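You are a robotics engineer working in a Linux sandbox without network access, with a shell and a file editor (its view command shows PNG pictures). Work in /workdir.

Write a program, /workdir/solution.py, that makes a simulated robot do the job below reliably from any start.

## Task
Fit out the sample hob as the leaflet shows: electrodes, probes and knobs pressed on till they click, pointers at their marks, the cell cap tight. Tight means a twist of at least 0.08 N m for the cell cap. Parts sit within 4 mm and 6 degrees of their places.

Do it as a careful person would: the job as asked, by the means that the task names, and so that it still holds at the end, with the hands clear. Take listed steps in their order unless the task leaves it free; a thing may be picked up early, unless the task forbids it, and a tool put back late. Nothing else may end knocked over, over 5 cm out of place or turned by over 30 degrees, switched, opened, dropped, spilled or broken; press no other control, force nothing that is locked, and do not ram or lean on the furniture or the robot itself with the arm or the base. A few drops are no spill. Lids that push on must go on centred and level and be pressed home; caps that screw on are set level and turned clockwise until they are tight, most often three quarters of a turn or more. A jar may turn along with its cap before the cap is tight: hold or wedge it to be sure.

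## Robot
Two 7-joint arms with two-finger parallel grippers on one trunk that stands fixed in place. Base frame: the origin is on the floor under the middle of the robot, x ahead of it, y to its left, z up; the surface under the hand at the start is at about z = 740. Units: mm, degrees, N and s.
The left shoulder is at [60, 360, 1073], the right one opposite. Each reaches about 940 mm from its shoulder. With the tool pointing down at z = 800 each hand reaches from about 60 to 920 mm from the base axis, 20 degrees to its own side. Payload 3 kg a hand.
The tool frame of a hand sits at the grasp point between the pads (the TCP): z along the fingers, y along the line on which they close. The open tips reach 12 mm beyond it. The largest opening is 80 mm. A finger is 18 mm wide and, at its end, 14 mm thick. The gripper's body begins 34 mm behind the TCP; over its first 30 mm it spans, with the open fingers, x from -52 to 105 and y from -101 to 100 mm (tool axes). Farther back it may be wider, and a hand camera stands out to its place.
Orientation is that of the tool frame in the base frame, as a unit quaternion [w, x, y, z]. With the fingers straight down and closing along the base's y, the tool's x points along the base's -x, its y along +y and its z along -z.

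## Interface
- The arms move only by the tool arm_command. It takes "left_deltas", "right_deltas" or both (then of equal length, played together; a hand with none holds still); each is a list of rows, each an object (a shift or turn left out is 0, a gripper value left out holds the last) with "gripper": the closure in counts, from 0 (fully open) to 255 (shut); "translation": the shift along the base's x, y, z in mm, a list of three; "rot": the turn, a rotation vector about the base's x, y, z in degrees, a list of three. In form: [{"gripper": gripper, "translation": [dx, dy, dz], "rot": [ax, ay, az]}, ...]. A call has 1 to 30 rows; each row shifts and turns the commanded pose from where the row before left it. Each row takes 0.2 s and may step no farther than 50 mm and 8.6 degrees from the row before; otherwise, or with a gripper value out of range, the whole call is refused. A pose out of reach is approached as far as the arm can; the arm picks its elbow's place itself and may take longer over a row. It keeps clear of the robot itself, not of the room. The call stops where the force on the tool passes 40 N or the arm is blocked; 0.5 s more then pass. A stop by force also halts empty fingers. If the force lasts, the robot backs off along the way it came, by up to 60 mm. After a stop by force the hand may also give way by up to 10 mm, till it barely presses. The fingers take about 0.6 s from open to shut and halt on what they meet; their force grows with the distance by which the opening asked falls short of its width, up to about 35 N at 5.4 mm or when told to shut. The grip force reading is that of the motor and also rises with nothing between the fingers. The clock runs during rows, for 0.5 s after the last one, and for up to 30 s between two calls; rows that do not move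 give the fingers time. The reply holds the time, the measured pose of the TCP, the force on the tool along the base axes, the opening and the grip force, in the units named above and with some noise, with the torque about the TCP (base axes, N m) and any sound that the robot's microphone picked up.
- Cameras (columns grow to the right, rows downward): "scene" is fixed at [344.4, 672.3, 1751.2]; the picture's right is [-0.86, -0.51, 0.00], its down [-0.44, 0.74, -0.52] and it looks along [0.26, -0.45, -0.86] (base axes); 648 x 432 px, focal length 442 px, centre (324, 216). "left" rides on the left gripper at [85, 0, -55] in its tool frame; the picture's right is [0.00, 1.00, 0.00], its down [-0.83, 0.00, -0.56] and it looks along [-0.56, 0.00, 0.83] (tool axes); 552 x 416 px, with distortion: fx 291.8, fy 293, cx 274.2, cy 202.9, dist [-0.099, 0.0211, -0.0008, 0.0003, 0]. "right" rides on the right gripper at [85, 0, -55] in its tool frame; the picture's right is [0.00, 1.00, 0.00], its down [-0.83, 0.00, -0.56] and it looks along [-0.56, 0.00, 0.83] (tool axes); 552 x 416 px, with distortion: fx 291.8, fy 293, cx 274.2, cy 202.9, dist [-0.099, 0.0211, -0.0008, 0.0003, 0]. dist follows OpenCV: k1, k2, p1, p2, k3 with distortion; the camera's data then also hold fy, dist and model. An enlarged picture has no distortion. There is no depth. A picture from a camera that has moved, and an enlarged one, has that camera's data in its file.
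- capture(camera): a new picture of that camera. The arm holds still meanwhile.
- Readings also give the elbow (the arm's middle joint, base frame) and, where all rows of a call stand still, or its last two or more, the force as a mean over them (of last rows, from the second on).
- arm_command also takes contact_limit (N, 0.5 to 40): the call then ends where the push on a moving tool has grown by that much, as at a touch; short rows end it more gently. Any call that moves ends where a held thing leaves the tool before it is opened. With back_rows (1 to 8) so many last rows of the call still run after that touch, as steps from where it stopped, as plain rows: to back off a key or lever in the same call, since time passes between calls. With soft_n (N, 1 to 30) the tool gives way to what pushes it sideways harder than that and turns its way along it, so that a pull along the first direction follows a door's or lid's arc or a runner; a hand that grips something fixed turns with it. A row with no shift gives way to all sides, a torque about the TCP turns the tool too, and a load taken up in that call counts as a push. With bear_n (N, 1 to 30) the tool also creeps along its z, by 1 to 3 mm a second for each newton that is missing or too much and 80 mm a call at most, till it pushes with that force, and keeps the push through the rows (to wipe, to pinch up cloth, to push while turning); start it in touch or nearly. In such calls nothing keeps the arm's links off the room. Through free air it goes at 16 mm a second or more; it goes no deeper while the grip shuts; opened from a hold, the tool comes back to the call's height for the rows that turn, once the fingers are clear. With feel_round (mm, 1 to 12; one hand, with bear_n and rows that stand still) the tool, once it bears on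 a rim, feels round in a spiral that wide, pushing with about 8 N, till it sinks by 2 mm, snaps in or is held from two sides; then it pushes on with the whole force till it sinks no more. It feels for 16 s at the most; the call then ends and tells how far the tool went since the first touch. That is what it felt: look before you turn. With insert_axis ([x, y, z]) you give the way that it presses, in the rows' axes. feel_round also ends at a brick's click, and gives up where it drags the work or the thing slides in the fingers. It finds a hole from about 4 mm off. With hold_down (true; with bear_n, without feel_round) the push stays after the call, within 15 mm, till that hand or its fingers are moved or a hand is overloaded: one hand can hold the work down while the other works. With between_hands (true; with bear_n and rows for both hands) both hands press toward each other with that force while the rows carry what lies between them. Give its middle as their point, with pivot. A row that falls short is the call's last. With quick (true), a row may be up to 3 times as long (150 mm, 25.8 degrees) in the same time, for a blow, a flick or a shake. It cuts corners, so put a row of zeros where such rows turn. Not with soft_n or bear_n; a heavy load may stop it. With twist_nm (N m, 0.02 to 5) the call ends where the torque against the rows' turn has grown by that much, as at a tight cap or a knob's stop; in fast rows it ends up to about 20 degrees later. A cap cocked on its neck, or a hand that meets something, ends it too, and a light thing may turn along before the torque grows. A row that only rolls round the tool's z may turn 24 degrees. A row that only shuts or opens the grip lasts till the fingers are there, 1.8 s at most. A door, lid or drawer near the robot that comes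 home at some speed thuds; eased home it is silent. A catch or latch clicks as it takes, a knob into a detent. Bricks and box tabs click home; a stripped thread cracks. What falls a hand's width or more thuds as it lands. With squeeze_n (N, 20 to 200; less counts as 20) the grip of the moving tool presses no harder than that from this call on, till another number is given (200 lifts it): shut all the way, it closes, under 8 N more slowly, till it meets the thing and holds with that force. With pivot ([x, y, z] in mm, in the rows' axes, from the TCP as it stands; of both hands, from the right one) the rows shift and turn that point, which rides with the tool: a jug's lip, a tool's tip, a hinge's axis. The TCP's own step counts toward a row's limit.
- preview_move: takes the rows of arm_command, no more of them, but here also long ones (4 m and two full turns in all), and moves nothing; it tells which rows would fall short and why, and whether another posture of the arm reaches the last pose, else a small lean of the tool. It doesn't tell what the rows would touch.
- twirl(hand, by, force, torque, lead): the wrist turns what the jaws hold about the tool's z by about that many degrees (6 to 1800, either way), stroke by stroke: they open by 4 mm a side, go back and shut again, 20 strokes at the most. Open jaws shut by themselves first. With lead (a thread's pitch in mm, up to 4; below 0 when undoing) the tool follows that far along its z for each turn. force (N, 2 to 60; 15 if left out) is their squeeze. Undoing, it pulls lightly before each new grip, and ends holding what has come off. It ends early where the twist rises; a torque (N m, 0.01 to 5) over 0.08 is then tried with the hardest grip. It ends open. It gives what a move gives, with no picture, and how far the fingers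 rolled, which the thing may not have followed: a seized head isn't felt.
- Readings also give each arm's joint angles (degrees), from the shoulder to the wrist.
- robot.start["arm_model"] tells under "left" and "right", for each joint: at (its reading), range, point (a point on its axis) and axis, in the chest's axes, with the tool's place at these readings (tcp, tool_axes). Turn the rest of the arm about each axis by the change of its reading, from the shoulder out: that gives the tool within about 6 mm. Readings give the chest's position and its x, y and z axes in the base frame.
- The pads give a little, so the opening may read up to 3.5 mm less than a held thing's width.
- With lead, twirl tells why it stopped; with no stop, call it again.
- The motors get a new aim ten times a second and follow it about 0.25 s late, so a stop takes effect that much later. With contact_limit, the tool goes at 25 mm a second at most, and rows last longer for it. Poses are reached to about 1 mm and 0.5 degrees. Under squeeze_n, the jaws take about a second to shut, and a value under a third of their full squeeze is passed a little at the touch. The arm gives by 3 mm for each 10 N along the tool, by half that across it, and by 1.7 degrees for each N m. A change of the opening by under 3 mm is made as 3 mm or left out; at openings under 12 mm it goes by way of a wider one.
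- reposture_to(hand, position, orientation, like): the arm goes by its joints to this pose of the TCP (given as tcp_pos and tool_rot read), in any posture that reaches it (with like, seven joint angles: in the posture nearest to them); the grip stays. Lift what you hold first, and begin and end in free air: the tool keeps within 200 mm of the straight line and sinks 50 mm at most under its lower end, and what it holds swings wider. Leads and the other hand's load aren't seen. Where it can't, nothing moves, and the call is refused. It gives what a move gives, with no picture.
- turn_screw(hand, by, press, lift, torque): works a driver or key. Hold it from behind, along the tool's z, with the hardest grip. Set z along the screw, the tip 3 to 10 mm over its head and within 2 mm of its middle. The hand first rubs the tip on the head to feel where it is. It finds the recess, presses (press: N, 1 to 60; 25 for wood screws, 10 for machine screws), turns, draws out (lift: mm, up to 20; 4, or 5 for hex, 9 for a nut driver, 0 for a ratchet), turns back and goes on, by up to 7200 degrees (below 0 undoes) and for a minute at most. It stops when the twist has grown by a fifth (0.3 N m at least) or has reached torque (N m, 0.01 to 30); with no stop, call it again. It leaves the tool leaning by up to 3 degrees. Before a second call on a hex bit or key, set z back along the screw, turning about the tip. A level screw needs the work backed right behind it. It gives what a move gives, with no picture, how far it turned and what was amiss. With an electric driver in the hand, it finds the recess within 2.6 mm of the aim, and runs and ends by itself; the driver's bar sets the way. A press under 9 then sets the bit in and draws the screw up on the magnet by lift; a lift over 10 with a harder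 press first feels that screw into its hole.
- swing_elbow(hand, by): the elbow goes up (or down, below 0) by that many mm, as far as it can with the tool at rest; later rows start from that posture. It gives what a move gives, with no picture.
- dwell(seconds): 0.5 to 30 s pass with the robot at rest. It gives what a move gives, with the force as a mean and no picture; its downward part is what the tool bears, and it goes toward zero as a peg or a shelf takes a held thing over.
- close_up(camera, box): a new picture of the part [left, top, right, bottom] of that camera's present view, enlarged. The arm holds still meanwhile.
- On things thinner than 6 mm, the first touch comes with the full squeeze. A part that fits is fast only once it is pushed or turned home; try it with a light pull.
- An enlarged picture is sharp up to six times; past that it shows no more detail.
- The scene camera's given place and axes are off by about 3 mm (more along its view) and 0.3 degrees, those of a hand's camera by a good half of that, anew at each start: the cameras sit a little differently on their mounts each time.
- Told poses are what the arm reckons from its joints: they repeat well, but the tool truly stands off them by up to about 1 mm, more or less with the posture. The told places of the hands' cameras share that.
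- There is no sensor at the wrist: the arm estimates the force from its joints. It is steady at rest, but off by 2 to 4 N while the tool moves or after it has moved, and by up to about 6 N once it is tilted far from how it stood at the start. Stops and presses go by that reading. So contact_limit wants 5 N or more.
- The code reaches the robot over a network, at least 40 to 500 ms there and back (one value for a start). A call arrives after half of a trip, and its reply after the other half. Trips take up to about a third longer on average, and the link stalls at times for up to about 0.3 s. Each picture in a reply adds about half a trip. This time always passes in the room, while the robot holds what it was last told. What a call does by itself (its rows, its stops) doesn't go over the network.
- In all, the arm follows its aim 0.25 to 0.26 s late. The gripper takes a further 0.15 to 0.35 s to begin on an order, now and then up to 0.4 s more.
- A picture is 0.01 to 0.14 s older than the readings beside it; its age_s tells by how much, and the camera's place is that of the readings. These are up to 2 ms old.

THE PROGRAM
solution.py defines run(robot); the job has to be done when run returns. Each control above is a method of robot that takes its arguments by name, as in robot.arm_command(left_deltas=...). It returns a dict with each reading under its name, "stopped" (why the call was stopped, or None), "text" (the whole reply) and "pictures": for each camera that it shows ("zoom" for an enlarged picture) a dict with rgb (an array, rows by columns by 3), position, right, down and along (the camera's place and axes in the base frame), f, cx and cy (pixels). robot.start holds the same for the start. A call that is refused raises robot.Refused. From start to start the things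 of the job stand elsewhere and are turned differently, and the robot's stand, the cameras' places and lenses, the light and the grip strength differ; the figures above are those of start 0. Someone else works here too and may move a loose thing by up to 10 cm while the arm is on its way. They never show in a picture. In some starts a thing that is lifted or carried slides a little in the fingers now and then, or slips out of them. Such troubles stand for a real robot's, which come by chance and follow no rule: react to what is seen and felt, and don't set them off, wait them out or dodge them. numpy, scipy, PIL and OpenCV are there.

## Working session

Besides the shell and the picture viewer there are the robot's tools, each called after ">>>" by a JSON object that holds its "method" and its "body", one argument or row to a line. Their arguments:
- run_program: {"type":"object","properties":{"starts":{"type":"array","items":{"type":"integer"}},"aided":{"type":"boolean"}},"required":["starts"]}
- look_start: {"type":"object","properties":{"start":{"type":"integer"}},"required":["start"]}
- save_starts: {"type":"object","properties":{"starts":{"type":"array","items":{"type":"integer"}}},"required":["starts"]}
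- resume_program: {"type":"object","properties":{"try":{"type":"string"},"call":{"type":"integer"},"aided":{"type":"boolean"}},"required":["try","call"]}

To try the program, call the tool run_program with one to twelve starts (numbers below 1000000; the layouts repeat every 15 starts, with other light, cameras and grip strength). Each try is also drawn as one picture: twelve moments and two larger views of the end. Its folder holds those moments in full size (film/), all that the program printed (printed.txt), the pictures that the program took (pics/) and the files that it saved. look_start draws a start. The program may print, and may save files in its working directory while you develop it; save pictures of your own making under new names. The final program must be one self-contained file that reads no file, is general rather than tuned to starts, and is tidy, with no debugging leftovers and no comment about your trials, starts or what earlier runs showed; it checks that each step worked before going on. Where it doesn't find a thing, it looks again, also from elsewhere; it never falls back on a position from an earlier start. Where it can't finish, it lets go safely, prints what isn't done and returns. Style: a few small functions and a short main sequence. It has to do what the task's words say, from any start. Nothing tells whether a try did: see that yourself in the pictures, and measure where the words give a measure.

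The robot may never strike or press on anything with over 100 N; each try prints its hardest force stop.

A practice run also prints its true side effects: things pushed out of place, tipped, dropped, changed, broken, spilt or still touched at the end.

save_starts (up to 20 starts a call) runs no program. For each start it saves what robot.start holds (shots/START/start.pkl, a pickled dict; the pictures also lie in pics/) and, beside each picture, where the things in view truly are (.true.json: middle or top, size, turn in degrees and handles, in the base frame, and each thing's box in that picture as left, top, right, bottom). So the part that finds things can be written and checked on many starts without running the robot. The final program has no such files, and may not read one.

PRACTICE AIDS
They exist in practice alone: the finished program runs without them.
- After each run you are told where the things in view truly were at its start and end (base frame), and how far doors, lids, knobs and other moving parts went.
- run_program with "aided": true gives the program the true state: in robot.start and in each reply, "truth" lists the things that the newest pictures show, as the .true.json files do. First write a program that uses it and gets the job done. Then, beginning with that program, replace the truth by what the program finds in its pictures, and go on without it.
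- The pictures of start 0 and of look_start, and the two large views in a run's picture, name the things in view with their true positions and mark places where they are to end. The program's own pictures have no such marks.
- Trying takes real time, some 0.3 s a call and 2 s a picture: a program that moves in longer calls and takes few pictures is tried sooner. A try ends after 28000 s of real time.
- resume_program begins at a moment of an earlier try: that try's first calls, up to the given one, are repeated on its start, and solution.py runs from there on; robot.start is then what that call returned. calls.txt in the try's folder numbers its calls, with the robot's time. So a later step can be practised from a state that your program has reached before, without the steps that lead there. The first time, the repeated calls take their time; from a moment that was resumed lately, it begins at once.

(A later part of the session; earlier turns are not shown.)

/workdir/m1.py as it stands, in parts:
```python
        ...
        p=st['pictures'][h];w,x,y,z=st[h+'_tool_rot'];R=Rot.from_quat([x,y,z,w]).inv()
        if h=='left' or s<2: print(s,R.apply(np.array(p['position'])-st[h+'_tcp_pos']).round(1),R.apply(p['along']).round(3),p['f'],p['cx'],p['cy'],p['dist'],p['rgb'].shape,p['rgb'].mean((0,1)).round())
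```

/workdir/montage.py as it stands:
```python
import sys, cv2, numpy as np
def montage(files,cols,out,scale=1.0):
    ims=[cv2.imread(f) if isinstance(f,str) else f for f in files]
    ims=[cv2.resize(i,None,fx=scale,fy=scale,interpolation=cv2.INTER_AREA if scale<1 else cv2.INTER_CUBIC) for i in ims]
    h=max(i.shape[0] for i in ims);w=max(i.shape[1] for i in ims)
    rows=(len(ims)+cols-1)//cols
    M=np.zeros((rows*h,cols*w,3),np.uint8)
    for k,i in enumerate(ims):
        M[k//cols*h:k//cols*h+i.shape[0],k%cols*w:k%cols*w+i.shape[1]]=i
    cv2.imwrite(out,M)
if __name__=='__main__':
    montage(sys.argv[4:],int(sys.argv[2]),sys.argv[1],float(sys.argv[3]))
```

```bash
mkdir -p /workdir/src && cd /workdir && cat > src/a_head.py <<'E'
"""Fits out the sample hob, step by step in the order of its leaflet.

Lengths are in mm and angles in degrees.  A hand pose is the array (x, y, z, yaw, lean x,
lean y); its lean points the way that the fingertips stand off the vertical.  The place of
a thing is the middle of its foot.
"""
from dataclasses import dataclass, field
from itertools import product

import cv2
import numpy as np
from scipy.ndimage import map_coordinates
from scipy.optimize import least_squares
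from scipy.spatial.transform import Rotation


class Setback(Exception):
    """A step didn't go as planned."""


# ------------------------------------------------------------------ geometry

def polar(radius, angle, z=0.0):
    a = np.radians(angle)
    return np.stack(np.broadcast_arrays(radius * np.cos(a), radius * np.sin(a), z), -1)


def bearing(vector):
    return np.degrees(np.arctan2(vector[1], vector[0]))


def wrap(angle, period=360):
    return (angle + period / 2) % period - period / 2


def grid(*axes):
    return np.stack(np.meshgrid(*axes, indexing="ij"), -1).reshape(-1, len(axes)).astype(float)


def span(half, step):
    return np.arange(-(half // step), half // step + 1) * step


def rotation(vector):
    return Rotation.from_rotvec(vector, degrees=True).as_matrix()


def axes_of(pose):
    return rotation([pose[5], -pose[4], 0]) @ rotation([0, 0, pose[3]]) @ np.diag([-1, 1, -1])


def pose_at(point, heading=0, tilt=0, spin=0, tool_point=(0, 0, 0)):
    """The pose that has tool_point at point and leans by tilt towards heading."""
    pose = np.r_[point, heading + spin, polar(tilt, heading)[:2]].astype(float)
    pose[:3] -= axes_of(pose) @ tool_point
    return pose


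def shifted(pose, by):
    return pose + np.r_[by, 0, 0, 0]


def raised(pose, by):
    return shifted(pose, (0, 0, by))


# ------------------------------------------------------------------ the hob and its parts

@dataclass(eq=False)
class Shape:
    """A turned shape; its profile of (radius, height) runs anticlockwise."""
    name: str
    colour: str
    profile: list
    marks: list = ()
    mark_colour: str = ""
    period: float = 0

    def __post_init__(self):
        self.profile = np.array(self.profile, float)
        self.radius, self.height = self.profile.max(0)
        self.bore = self.profile[:, 0].min()
        section = np.zeros((int(self.height * 4) + 3, int(self.radius * 4) + 3), np.uint8)
        cv2.fillPoly(section, [np.int32(self.profile * 4 + .5)], 1)
        self.section = cv2.erode(section, np.ones((3, 3), np.uint8)) > 0
        self.tops = (section * np.arange(len(section))[:, None]).max(0) / 4

    def contains(self, points):
        r = np.minimum(np.hypot(points[..., 0], points[..., 1]) * 4 + .5, len(self.tops) - 1)
        z = np.clip(points[..., 2] * 4 + .5, -1, len(self.section) - 1)
        return self.section[np.floor(z).astype(int), r.astype(int)]


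ROD = [(0, 0), (2.5, 0), (2.5, 9), (5.5, 9), (5.5, 36.3), (0, 36.3)]
PROBE = Shape("flame probe", "copper", ROD)
ELECTRODE = Shape("electrode", "light", ROD)
CENTRE_CAP = Shape("centre cap", "gold", [(0, 0), (14, 0), (14, 15), (13, 16), (0, 16)])
PAN = Shape("drip pan", "light", [(40, 0), (70, 0), (70, 14), (67.2, 14), (67.2, 3), (40, 3)])
CROWN = Shape("crown", "light", [(29.3, 0), (33, 0), (33, 7), (44, 7), (44, 19), (33, 19),
                                 (33, 26), (29.3, 26)])
RING = Shape("flame ring", "gold", [(34, 0), (45, 0), (45, 13), (34, 13)])
SUPPORT = Shape("pan support", "dark", [(72, 0), (78, 0), (78, 12), (72, 12)],
                [(r, 58) for r in (49, 56, 63, 70, 75)], "dark", 90)
CELL = Shape("cell", "copper", [(0, 0), (7, 0), (7, 48), (0, 48)])
CELL_CAP = Shape("cell cap", "red", [(0, 0), (16, 0), (16, 26), (15, 27), (0, 27)])
SEAL = Shape("knob seal", "light", [(4.7, 0), (22, 0), (22, 6), (4.7, 6)])
KNOB = Shape("knob", "dark", [(0, 0), (18, 0), (18, 21), (16, 23), (0, 23)],
             [(r, 23) for r in (10, 12, 14, 16)], "warm", 360)
BURNER = Shape("burner", "dark", [(0, 0), (39, 0), (39, 12), (34, 12), (34, .3), (9, .3),
                                  (9, 33), (8, 34), (0, 34)])
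NECK = Shape("neck", "dark", [(7.6, 0), (11.5, 0), (11.5, 12), (7.6, 12)])
SHAFT = Shape("shaft", "gold", [(0, 0), (4, 0), (4, 20), (3, 21), (0, 21)])
E
cat > src/b_vision.py <<'E'


# ------------------------------------------------------------------ vision

CAMERA_AT = np.array([85, 0, -55.])
CAMERA_AXES = np.array([[0, 1, 0], [-.827, 0, -.562], [-.562, 0, .827]])
MAT_TINT = np.array([.51, 1, .79])


class View:
    """A picture of a hand's camera, with the hand's pose and opening at that moment."""

    def __init__(self, picture, pose, opening, mount, mat=None):
        self.pose, self.opening = pose, opening
        self.rgb = cv2.GaussianBlur(np.float32(picture["rgb"]), (0, 0), 1) + 2
        u, _, vt = np.linalg.svd([picture["right"], picture["down"], picture["along"]])
        self.told = u @ vt, np.array(picture["position"], float)
        self.focal = np.array([picture["f"], picture.get("fy", picture["f"])])
        self.centre = np.array([picture["cx"], picture["cy"]]) - .5
        self.distortion = picture.get("dist", [0] * 5)
        self.mount(mount)
        red, green, blue = self.rgb.reshape(-1, 3).T
        self.mat = mat if mat is not None else np.median(
            self.rgb.reshape(-1, 3)[(green > 1.35 * red) & (green > blue)], 0)

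    def mount(self, error):
        """Corrects the camera's told place and axes by a shift and a turn."""
        axes, place = self.told
        self.axes, self.eye = rotation(error[3:]) @ axes, place + error[:3] @ axes

    def project(self, points):
        q = (points - self.eye) @ self.axes.T
        x, y = (np.clip(q[..., i] / np.maximum(q[..., 2], 1), -1.3, 1.3) for i in (0, 1))
        k1, k2, p1, p2, _ = self.distortion
        r2 = x * x + y * y
        gain = 1 + r2 * (k1 + r2 * k2) + 2 * (p1 * y + p2 * x)
        return np.stack([x * gain + p2 * r2, y * gain + p1 * r2], -1) * self.focal + self.centre

    def sample(self, image, points):
        """The values of image where points show, and 0 outside it."""
        uv = np.float32(self.project(points))
        rows = uv.reshape(-1, uv.shape[-2], 2)
        parts = [cv2.remap(image, rows[i:i + 30000], None, cv2.INTER_LINEAR)
                 for i in range(0, len(rows), 30000)]
        return np.concatenate(parts).reshape(uv.shape[:-1] + image.shape[2:])

    def colour(self, name):
        """Which pixels have that colour, with the green mat as the reference."""
        red, green, blue = np.log(self.rgb / self.mat * MAT_TINT).transpose(2, 0, 1)
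        warmth, yellow = red - green, green - blue
        plain = (warmth > -.36) & (warmth < .25) & (yellow < .3)
        return np.float32({
            "light": plain & (green > -.4),
            "dark": (warmth > -.5) & (warmth < .3) & (green < -.45),
            "gold": (warmth > -.15) & (warmth < .45) & (yellow > .4),
            "copper": (warmth > .25) & (yellow > .15),
            "red": (warmth > .6) & (yellow < .3),
            "warm": warmth > .4,
            "mat": warmth < -.4}[name])

    def behind_fingers(self, points):
        x, y, z = np.moveaxis((points - self.pose[:3]) @ axes_of(self.pose), -1, 0)
        gap = abs(y) - self.opening / 2
        return (abs(x) < 11) & (gap > -1) & (gap < 17 - np.minimum(z, 0)) & (z < 14)


def colour_pattern(shape):
    """Rings of points on a shape's top, which have its colour, and beside it, which haven't."""
    turn = np.arange(0, 360, 15)
    radii = shape.bore + (shape.radius - shape.bore) * np.array([.3, .5, .7])
    on = np.vstack([polar(r, turn, shape.tops[int(r * 4)]) for r in radii])
    margin = 3 + .4 * shape.height
    radii = [r for r in (shape.radius + margin, shape.bore - margin) if r > 0]
    return on, np.vstack([polar(r, turn, shape.height / 2) for r in radii])


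def match_colour(view, colour, pattern, places):
    """How well a pattern's points show that colour, and lack it, at each of the places."""
    image = cv2.GaussianBlur(view.colour(colour), (0, 0), 1)
    on, off = (view.sample(image, places[:, None] + points).mean(1) for points in pattern)
    return on * (1 - off)


def peak(scores, places, within):
    """The middle of the highest hill of scores, and its height."""
    near = np.linalg.norm(places - places[scores.argmax()], axis=1) < within
    weights = near * np.maximum(scores - .9 * scores.max(), 0) + 1e-12
    return weights @ places / weights.sum(), scores.max()


def mark_angle(view, shape, place):
    """The way that a shape's pointer or arms point."""
    angles = np.arange(0, shape.period, .5)
    turns = angles[:, None] + np.arange(0, 360, shape.period)
    points = np.hstack([polar(r, turns, z) for r, z in shape.marks]) + place
    share = view.sample(view.colour(shape.mark_colour), points).mean(1)
    if share.max() < .4:
        raise Setback(f"can't see how the {shape.name} is turned")
    weights = np.maximum(share - .7 * share.max(), 0)
    return bearing(weights @ polar(1, angles * 360 / shape.period)) * shape.period / 360


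def visible_rims(view, shape, place, axes):
    """Points on those edges of a shape that show in a view, and their directions."""
    turn = np.arange(0, 360, 5)
    rims = shape.profile[shape.profile[:, 0] > 0]
    points = np.vstack([polar(r, turn, z) for r, z in rims])
    along = np.tile(polar(1, turn + 90), (len(rims), 1))
    sight = (view.eye - place) @ axes - points
    sight /= np.linalg.norm(sight, axis=1, keepdims=True)
    rays = points[:, None] + np.geomspace(1, 70, 40)[:, None] * sight[:, None]
    hidden = shape.contains(rays) | view.behind_fingers(place + rays @ axes.T)
    uv = view.project(place + points @ axes.T)
    shown = ~hidden.any(1) & (uv > 4).all(1) & (uv < np.subtract(view.rgb.shape[1::-1], 5)).all(1)
    return points[shown], along[shown]


def image_normals(view, points, along):
    step = view.project(points + .01 * along) - view.project(points)
    return step[:, ::-1] * [1, -1] / np.linalg.norm(step, axis=1, keepdims=True)


def pixel_size(view, place):
    return (place - view.eye) @ view.axes[2] / view.focal[0]


def match_edges(view, shape, places, blur, axes=np.eye(3)):
    """How well a shape's edges agree with the picture's, at each of the places."""
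    middle = places.mean(0)
    points, along = (a @ axes.T for a in visible_rims(view, shape, middle, axes))
    if len(points) < 12:
        return np.zeros(len(places))
    nx, ny = image_normals(view, middle + points, along).T
    gy, gx = np.gradient(np.log(view.rgb + 20), axis=(0, 1))
    doubled = np.stack([(gx * gx - gy * gy).sum(2), (2 * gx * gy).sum(2)], -1)
    doubled /= np.linalg.norm(doubled, axis=2, keepdims=True) + .02 ** 2
    doubled = cv2.GaussianBlur(doubled, (0, 0), blur / pixel_size(view, middle))
    seen = view.sample(doubled, places[:, None] + points)
    return (seen[..., 0] * (nx * nx - ny * ny) + seen[..., 1] * 2 * nx * ny).mean(1)


def nearest_edges(view, shape, place, axes, within):
    """Pairs a shape's edge points with the picture's edges next to them."""
    points, along = visible_rims(view, shape, place, axes)
    world = place + points @ axes.T
    normals = image_normals(view, world, along @ axes.T)
    offsets = span(max(2.5, within / pixel_size(view, place)), .25)
    uv = view.project(world)[:, None] + offsets[:, None] * normals[:, None]
    shades = np.stack([map_coordinates(plane, [uv[..., 1], uv[..., 0]], order=1, mode="nearest")
                       for plane in np.log(view.rgb + 20).transpose(2, 0, 1)], -1)
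    slopes = cv2.blur(np.linalg.norm(np.gradient(shades, .25, axis=1), axis=2), (5, 1))
    best, rows = slopes.argmax(1), np.arange(len(points))
    weights = np.clip(slopes[rows, best] / .04 - .25, 0, 1) * (best > 1) * (best < len(offsets) - 2)
    return points, uv[rows, best], normals, weights


@dataclass
class Fit:
    place: np.ndarray
    axes: np.ndarray
    mount: np.ndarray
    quality: float

    @property
    def tilt(self):
        return np.degrees(np.arccos(min(1, self.axes[2, 2])))


def fit_shape(views, shape, place, freedom, within=1.5):
    """Fits a shape to the edges in views.  Freedom tells how far off its x, y and z, its
    two tilts and, if it goes on, the six numbers of the camera's mount may be."""
    def unpack(x):
        values = np.r_[x * freedom, np.zeros(6)]
        for view in views if len(freedom) > 5 else ():
            view.mount(values[5:11])
        return place + values[:3], rotation([*values[3:5], 0]), values[5:11]

    def misses(x):
        at, axes, _ = unpack(x)
        return np.concatenate([((view.project(at + points @ axes.T) - uv) * normals).sum(1)
                               for view, (points, uv, normals, _) in zip(views, pairs)])

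    x = np.zeros(len(freedom))
    for reach in within * np.array([1, .7, .45, .3, .3]):
        pairs = [nearest_edges(view, shape, *unpack(x)[:2], reach) for view in views]
        weights = np.concatenate([pair[3] for pair in pairs])
        x = least_squares(lambda x: np.r_[misses(x) * weights, x], x, loss="cauchy",
                          f_scale=.8, max_nfev=12).x
    agree = (abs(misses(x)) < 1.2) & (weights > .1)
    return Fit(*unpack(x), agree.sum() / max(len(agree), 20))
E
cat > dev.py <<'E'
import pickle,numpy as np,cv2,json,glob,time
exec(open('src/a_head.py').read()+open('src/b_vision.py').read())
from montage import montage
np.set_printoptions(precision=2,suppress=True,linewidth=200)
def tool_from(pic):
    U,_,Vt=np.linalg.svd(np.array([pic['right'],pic['down'],pic['along']],float));M=(U@Vt).T@CAMERA_AXES
    a=M[:,2];h=np.hypot(*a[:2]);lean=a[:2]*np.degrees(np.arctan2(h,-a[2]))/max(h,1e-9)
    Y=axes_of(np.r_[0,0,0,0,lean]).T@M
    return np.r_[np.array(pic['position'])-M@CAMERA_AT,-np.degrees(np.arctan2(Y[1,0],Y[0,0])),lean]
def load(f,m=np.zeros(6),mat=None):
    p=pickle.load(open(f,'rb'))
    return View(p,p.get('pose',tool_from(p)),float(p.get('opening',80)),m,mat)
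def draw(v,items,scale=1.5):
    im=cv2.resize(np.clip(v.rgb[...,::-1],0,255).astype(np.uint8),None,fx=scale,fy=scale,interpolation=cv2.INTER_CUBIC)
    for it in items:
        shape,place=it[:2];ax=it[2] if len(it)>2 else np.eye(3)
        pts,_=visible_rims(v,shape,place,ax)
        for u in (v.project(place+pts@ax.T)+.5)*scale-.5: cv2.circle(im,(int(round(u[0])),int(round(u[1]))),1,(255,0,255),-1)
    return im
E
cat > t1.py <<'E'
from dev import *
for s in (1,3,7,13):
    T=json.load(open(f'shots/{s}/pics/000_scene.true.json'))['things']
    V=[load(f'runs/010_start{s}/survey{k}.pkl') for k in range(3)]
    print(s,V[1].mat,V[2].mat)
    t=time.time()
    for shape,nm in ((CENTRE_CAP,'centre cap'),(PAN,'drip pan'),(CROWN,'burner crown'),(RING,'flame ring'),(SUPPORT,'pan support'),(SEAL,'knob seal'),(KNOB,'pointer knob'),(CELL_CAP,'')):
        out=[]
        for v,ys in ((V[0],(-600,100)),(V[1],(100,800))):
            P=grid(np.arange(530,1000,4),np.arange(*ys,4),[740])
            sc=match_colour(v,shape.colour,colour_pattern(shape),P)
            p,q=peak(sc,P,12);second=sc[np.linalg.norm(P-p,axis=1)>25].max()
            tr=[np.array(x['centre'][:2]) for x in T if x['name']==nm and np.hypot(*(np.array(x['centre'][:2])-p[:2]))<30]
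            a=''
            if shape.marks:
                try: a=round(mark_angle(v,shape,p),1)
                except Setback: a='?'
            out.append(f'{p[:2].round()} err {(p[:2]-tr[0]).round(1) if tr else None} q {q:.2f}/{second:.2f} {a}')
        print('  ',shape.name,*out,sep=' | ')
    print(time.time()-t)
E
python t1.py
```

```text
1 [ 67.1  134.05 100.2 ] [ 70.94 139.1  104.01]
   | centre cap | [573. -67.] err [ 5.2 -2.8] q 0.95/0.65  | [575. 258.] err [-1.1 -4. ] q 0.99/0.66 
   | drip pan | [ 681. -259.] err [ 1.7 -0.9] q 1.00/0.43  | [632. 443.] err [-0.  -1.8] q 0.99/0.45 
   | crown | [ 849. -408.] err [ 2.5 -2.2] q 1.00/0.56  | [844. 588.] err [ 0.5 -2.3] q 1.00/0.54 
   | flame ring | [ 689. -404.] err [ 1.3 -2.2] q 1.00/0.19  | [708. 623.] err [ 0.8 -2.2] q 0.99/0.19 
   | pan support | [ 858. -230.] err [ 0.4 -2.3] q 0.82/0.34 35.0 | [830. 432.] err [ 0. -3.] q 0.91/0.26 44.9
   | knob seal | [ 594. -414.] err [ 1.  -2.6] q 0.95/0.66  | [610. 592.] err [ 0. -1.] q 0.98/0.66 
   | knob | [ 600. -138.] err None q 0.88/0.75 20.4 | [567. 328.] err [-2.4  1.3] q 0.87/0.73 -19.3
   | cell cap | [ 764. -252.] err None q 0.00/0.00  | [937. 292.] err None q 0.99/0.24 
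2.5003278255462646
3 [ 53.33 115.42  96.74] [ 55.55 119.2  100.15]
   | centre cap | [605. -61.] err [ 2.5 -1.5] q 0.99/0.66  | [599. 277.] err [0.5 0.2] q 0.99/0.65 
   | drip pan | [ 626. -246.] err [ 2.3 -0.9] q 0.99/0.43  | [624. 443.] err [0.8 0.4] q 1.00/0.46 
   | crown | [ 876. -424.] err [1.7 0.3] q 1.00/0.52  | [905. 621.] err [3.2 0.3] q 1.00/0.56 
   | flame ring | [ 706. -410.] err [1.9 0.5] q 0.99/0.19  | [691. 626.] err [2.5 2.7] q 0.99/0.19 
   | pan support | [ 845. -232.] err [ 0.1 -0. ] q 0.86/0.32 43.5 | [822. 427.] err [1.  0.4] q 0.89/0.30 -44.7
   | knob seal | [ 590. -374.] err [3.  0.8] q 0.95/0.68  | [570. 590.] err [1.  2.2] q 0.96/0.65 
   | knob | [ 610. -125.] err None q 0.85/0.73 -1.2 | [594. 329.] err [-0.7  1.5] q 0.90/0.75 -1.6
   | cell cap | [ 764. -252.] err None q 0.00/0.00  | [939. 315.] err None q 0.99/0.37 
2.4856340885162354
7 [ 61.54 116.2   81.84] [54.01 97.76 68.72]
   | centre cap | [581. -78.] err [ 5.6 -2. ] q 0.98/0.65  | [607. 264.] err [ 0.4 -2.1] q 1.00/0.65 
   | drip pan | [ 656. -256.] err [ 2.8 -0.5] q 1.00/0.46  | [616. 434.] err [ 0.8 -1.9] q 0.99/0.44 
   | crown | [ 921. -400.] err [ 2.6 -0.6] q 0.99/0.52  | [850. 611.] err [-0.2 -2.5] q 1.00/0.48 
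   | flame ring | [ 703. -422.] err [ 3.4 -0.6] q 0.99/0.18  | [708. 595.] err [ 1.  -2.3] q 0.99/0.18 
   | pan support | [ 837. -232.] err [ 1.7 -0. ] q 0.85/0.33 42.5 | [816. 437.] err [-1.3 -3.2] q 0.86/0.25 -44.2
   | knob seal | [ 586. -401.] err [3.8 0.1] q 0.98/0.65  | [563. 568.] err [ 0.5 -1. ] q 0.98/0.71 
   | knob | [ 615. -141.] err None q 0.89/0.74 -10.1 | [826. 206.] err None q 0.80/0.75 ?
   | cell cap | [ 764. -252.] err None q 0.00/0.00  | [933. 398.] err None q 0.99/0.11 
2.2412703037261963
13 [42.93 92.51 72.72] [45.74 96.78 76.33]
   | centre cap | [585. -67.] err [-2.4  2.7] q 1.00/0.65  | [604. 258.] err [ 0.5 -2.7] q 0.99/0.65 
   | drip pan | [ 676. -234.] err [-1.   1.1] q 0.99/0.43  | [645. 429.] err [ 0.3 -0.8] q 1.00/0.45 
   | crown | [ 851. -418.] err [-0.  -1.2] q 1.00/0.54  | [872. 608.] err [1.4 0.9] q 1.00/0.53 
   | flame ring | [ 707. -382.] err [ 0.4 -0.6] q 1.00/0.19  | [696. 578.] err [0.9 1.2] q 0.99/0.18 
   | pan support | [ 867. -240.] err [-0.6  0.2] q 0.86/0.29 -42.5 | [818. 428.] err [1. 0.] q 0.88/0.29 40.5
   | knob seal | [ 561. -404.] err [-2.1 -0.1] q 0.96/0.66  | [582. 566.] err [0.  0.8] q 0.96/0.69 
   | knob | [ 556. -132.] err None q 0.84/0.76 14.0 | [611. 309.] err [-0.5 -0.9] q 0.86/0.76 -2.8
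   | cell cap | [ 764. -252.] err None q 0.00/0.00  | [946. 403.] err None q 1.00/0.21 
2.5025792121887207
```

```bash
cd /workdir && cat > t2.py <<'E'
from dev import *
ims=[]
for s in (1,3,7,13):
  for side,y in(('left',222),('right',-22)):
    V=[load(f'runs/010_start{s}/cal_{side}{k}.pkl',mat=np.ones(3)) for k in range(3)]
    t=time.time()
    p=np.array([812.,y-3,800])
    P=p+grid(span(8,.7),span(8,.7),span(6,1.5));sc=match_edges(V[0],BURNER,P,.5);p,q=peak(sc,P,2)
    f=fit_shape(V,BURNER,p,[5,5,5,0,0,1.5,1.5,2,.2,.2,.2],2.5)
    print(s,side,p,round(q,2),f.place,f.mount,round(f.quality,2),round(time.time()-t,1))
    v=load(f'runs/010_start{s}/front_{side}.pkl',f.mount,mat=np.ones(3));it=[]
    for sh,p in((NECK,[685,100,798.]),(SHAFT,[685,100+(75 if y>0 else -75),798.])):
        P=np.r_[p[:2],f.place[2]]+grid(span(6,.5),span(6,.5),[0]);sc=match_edges(v,sh,P,.4);p,q=peak(sc,P,2)
        g=fit_shape([v],sh,p,[5,5,0,0,0],1);print('     ',sh.name,p,round(q,2),g.place,round(g.quality,2));it.append((sh,g.place))
    if s in(1,7) and side=='left': ims+=[draw(v_,[(BURNER,f.place)]) for v_ in V[::2]]+[draw(v,it)]
montage(ims,3,'m.png',.66)
E
python t2.py
```

```text
1 left [809.86 221.1  798.12] 0.72 [808.28 222.14 804.25] [ 0.44  2.8  -5.62  0.11  0.36 -0.14] 0.66 0.4
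      neck [684.51  99.43 804.25] 0.78 [685.02  99.42 804.25] 0.59
      shaft [685.44 174.91 804.25] 0.64 [685.37 174.91 804.25] 0.74
1 right [811.99 -22.26 798.08] 0.71 [809.9  -23.29 798.54] [ 1.17  2.01 -0.43  0.05  0.32 -0.14] 0.69 0.4
      neck [684.28  98.68 798.54] 0.73 [684.93  98.87 798.54] 0.63
      shaft [684.73  23.5  798.54] 0.64 [684.73  23.58 798.54] 0.77
3 left [812.56 222.5  799.22] 0.63 [810.11 222.96 800.04] [ 0.34  2.54 -0.72  0.    0.1   0.07] 0.72 0.4
      neck [685.1  100.37 800.04] 0.7 [685.5  100.3  800.04] 0.66
      shaft [685.61 175.56 800.04] 0.6 [685.61 175.57 800.04] 0.72
3 right [811.01 -21.85 794.51] 0.71 [811.4  -20.88 797.06] [-0.25 -1.55 -4.09  0.43  0.11  0.02] 0.67 0.3
      neck [684.98 100.56 797.06] 0.77 [685.38 100.78 797.06] 0.61
      shaft [685.51  25.65 797.06] 0.63 [685.4   25.7  797.06] 0.71
7 left [809.47 220.56 795.5 ] 0.68 [806.99 222.07 805.82] [-0.52  4.36 -9.42  0.17  0.12  0.03] 0.69 0.3
      neck [684.22  99.67 805.82] 0.75 [684.68  99.56 805.82] 0.64
      shaft [685.   175.14 805.82] 0.62 [684.91 175.11 805.82] 0.75
7 right [812.76 -21.5  795.07] 0.68 [811.57 -21.42 799.98] [ 0.01  2.18 -4.99 -0.01  0.15 -0.18] 0.7 0.4
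      neck [686.47 100.66 799.98] 0.67 [686.95 100.89 799.98] 0.6
      shaft [686.76  25.59 799.98] 0.57 [686.72  25.61 799.98] 0.76
13 left [811.47 221.89 801.16] 0.64 [808.91 222.31 802.97] [ 0.1   2.35 -1.7   0.12 -0.01 -0.1 ] 0.71 0.3
      neck [684.66 100.23 802.97] 0.65 [685.15 100.1  802.97] 0.6
      shaft [685.13 175.44 802.97] 0.59 [685.04 175.4  802.97] 0.75
13 right [808.77 -22.2  800.49] 0.69 [809.72 -23.08 795.74] [ 1.07 -2.11  4.37  0.13 -0.07 -0.02] 0.71 0.3
      neck [683.26  97.96 795.74] 0.73 [683.81  98.22 795.74] 0.61
      shaft [683.81  23.   795.74] 0.65 [683.79  23.08 795.74] 0.81
```

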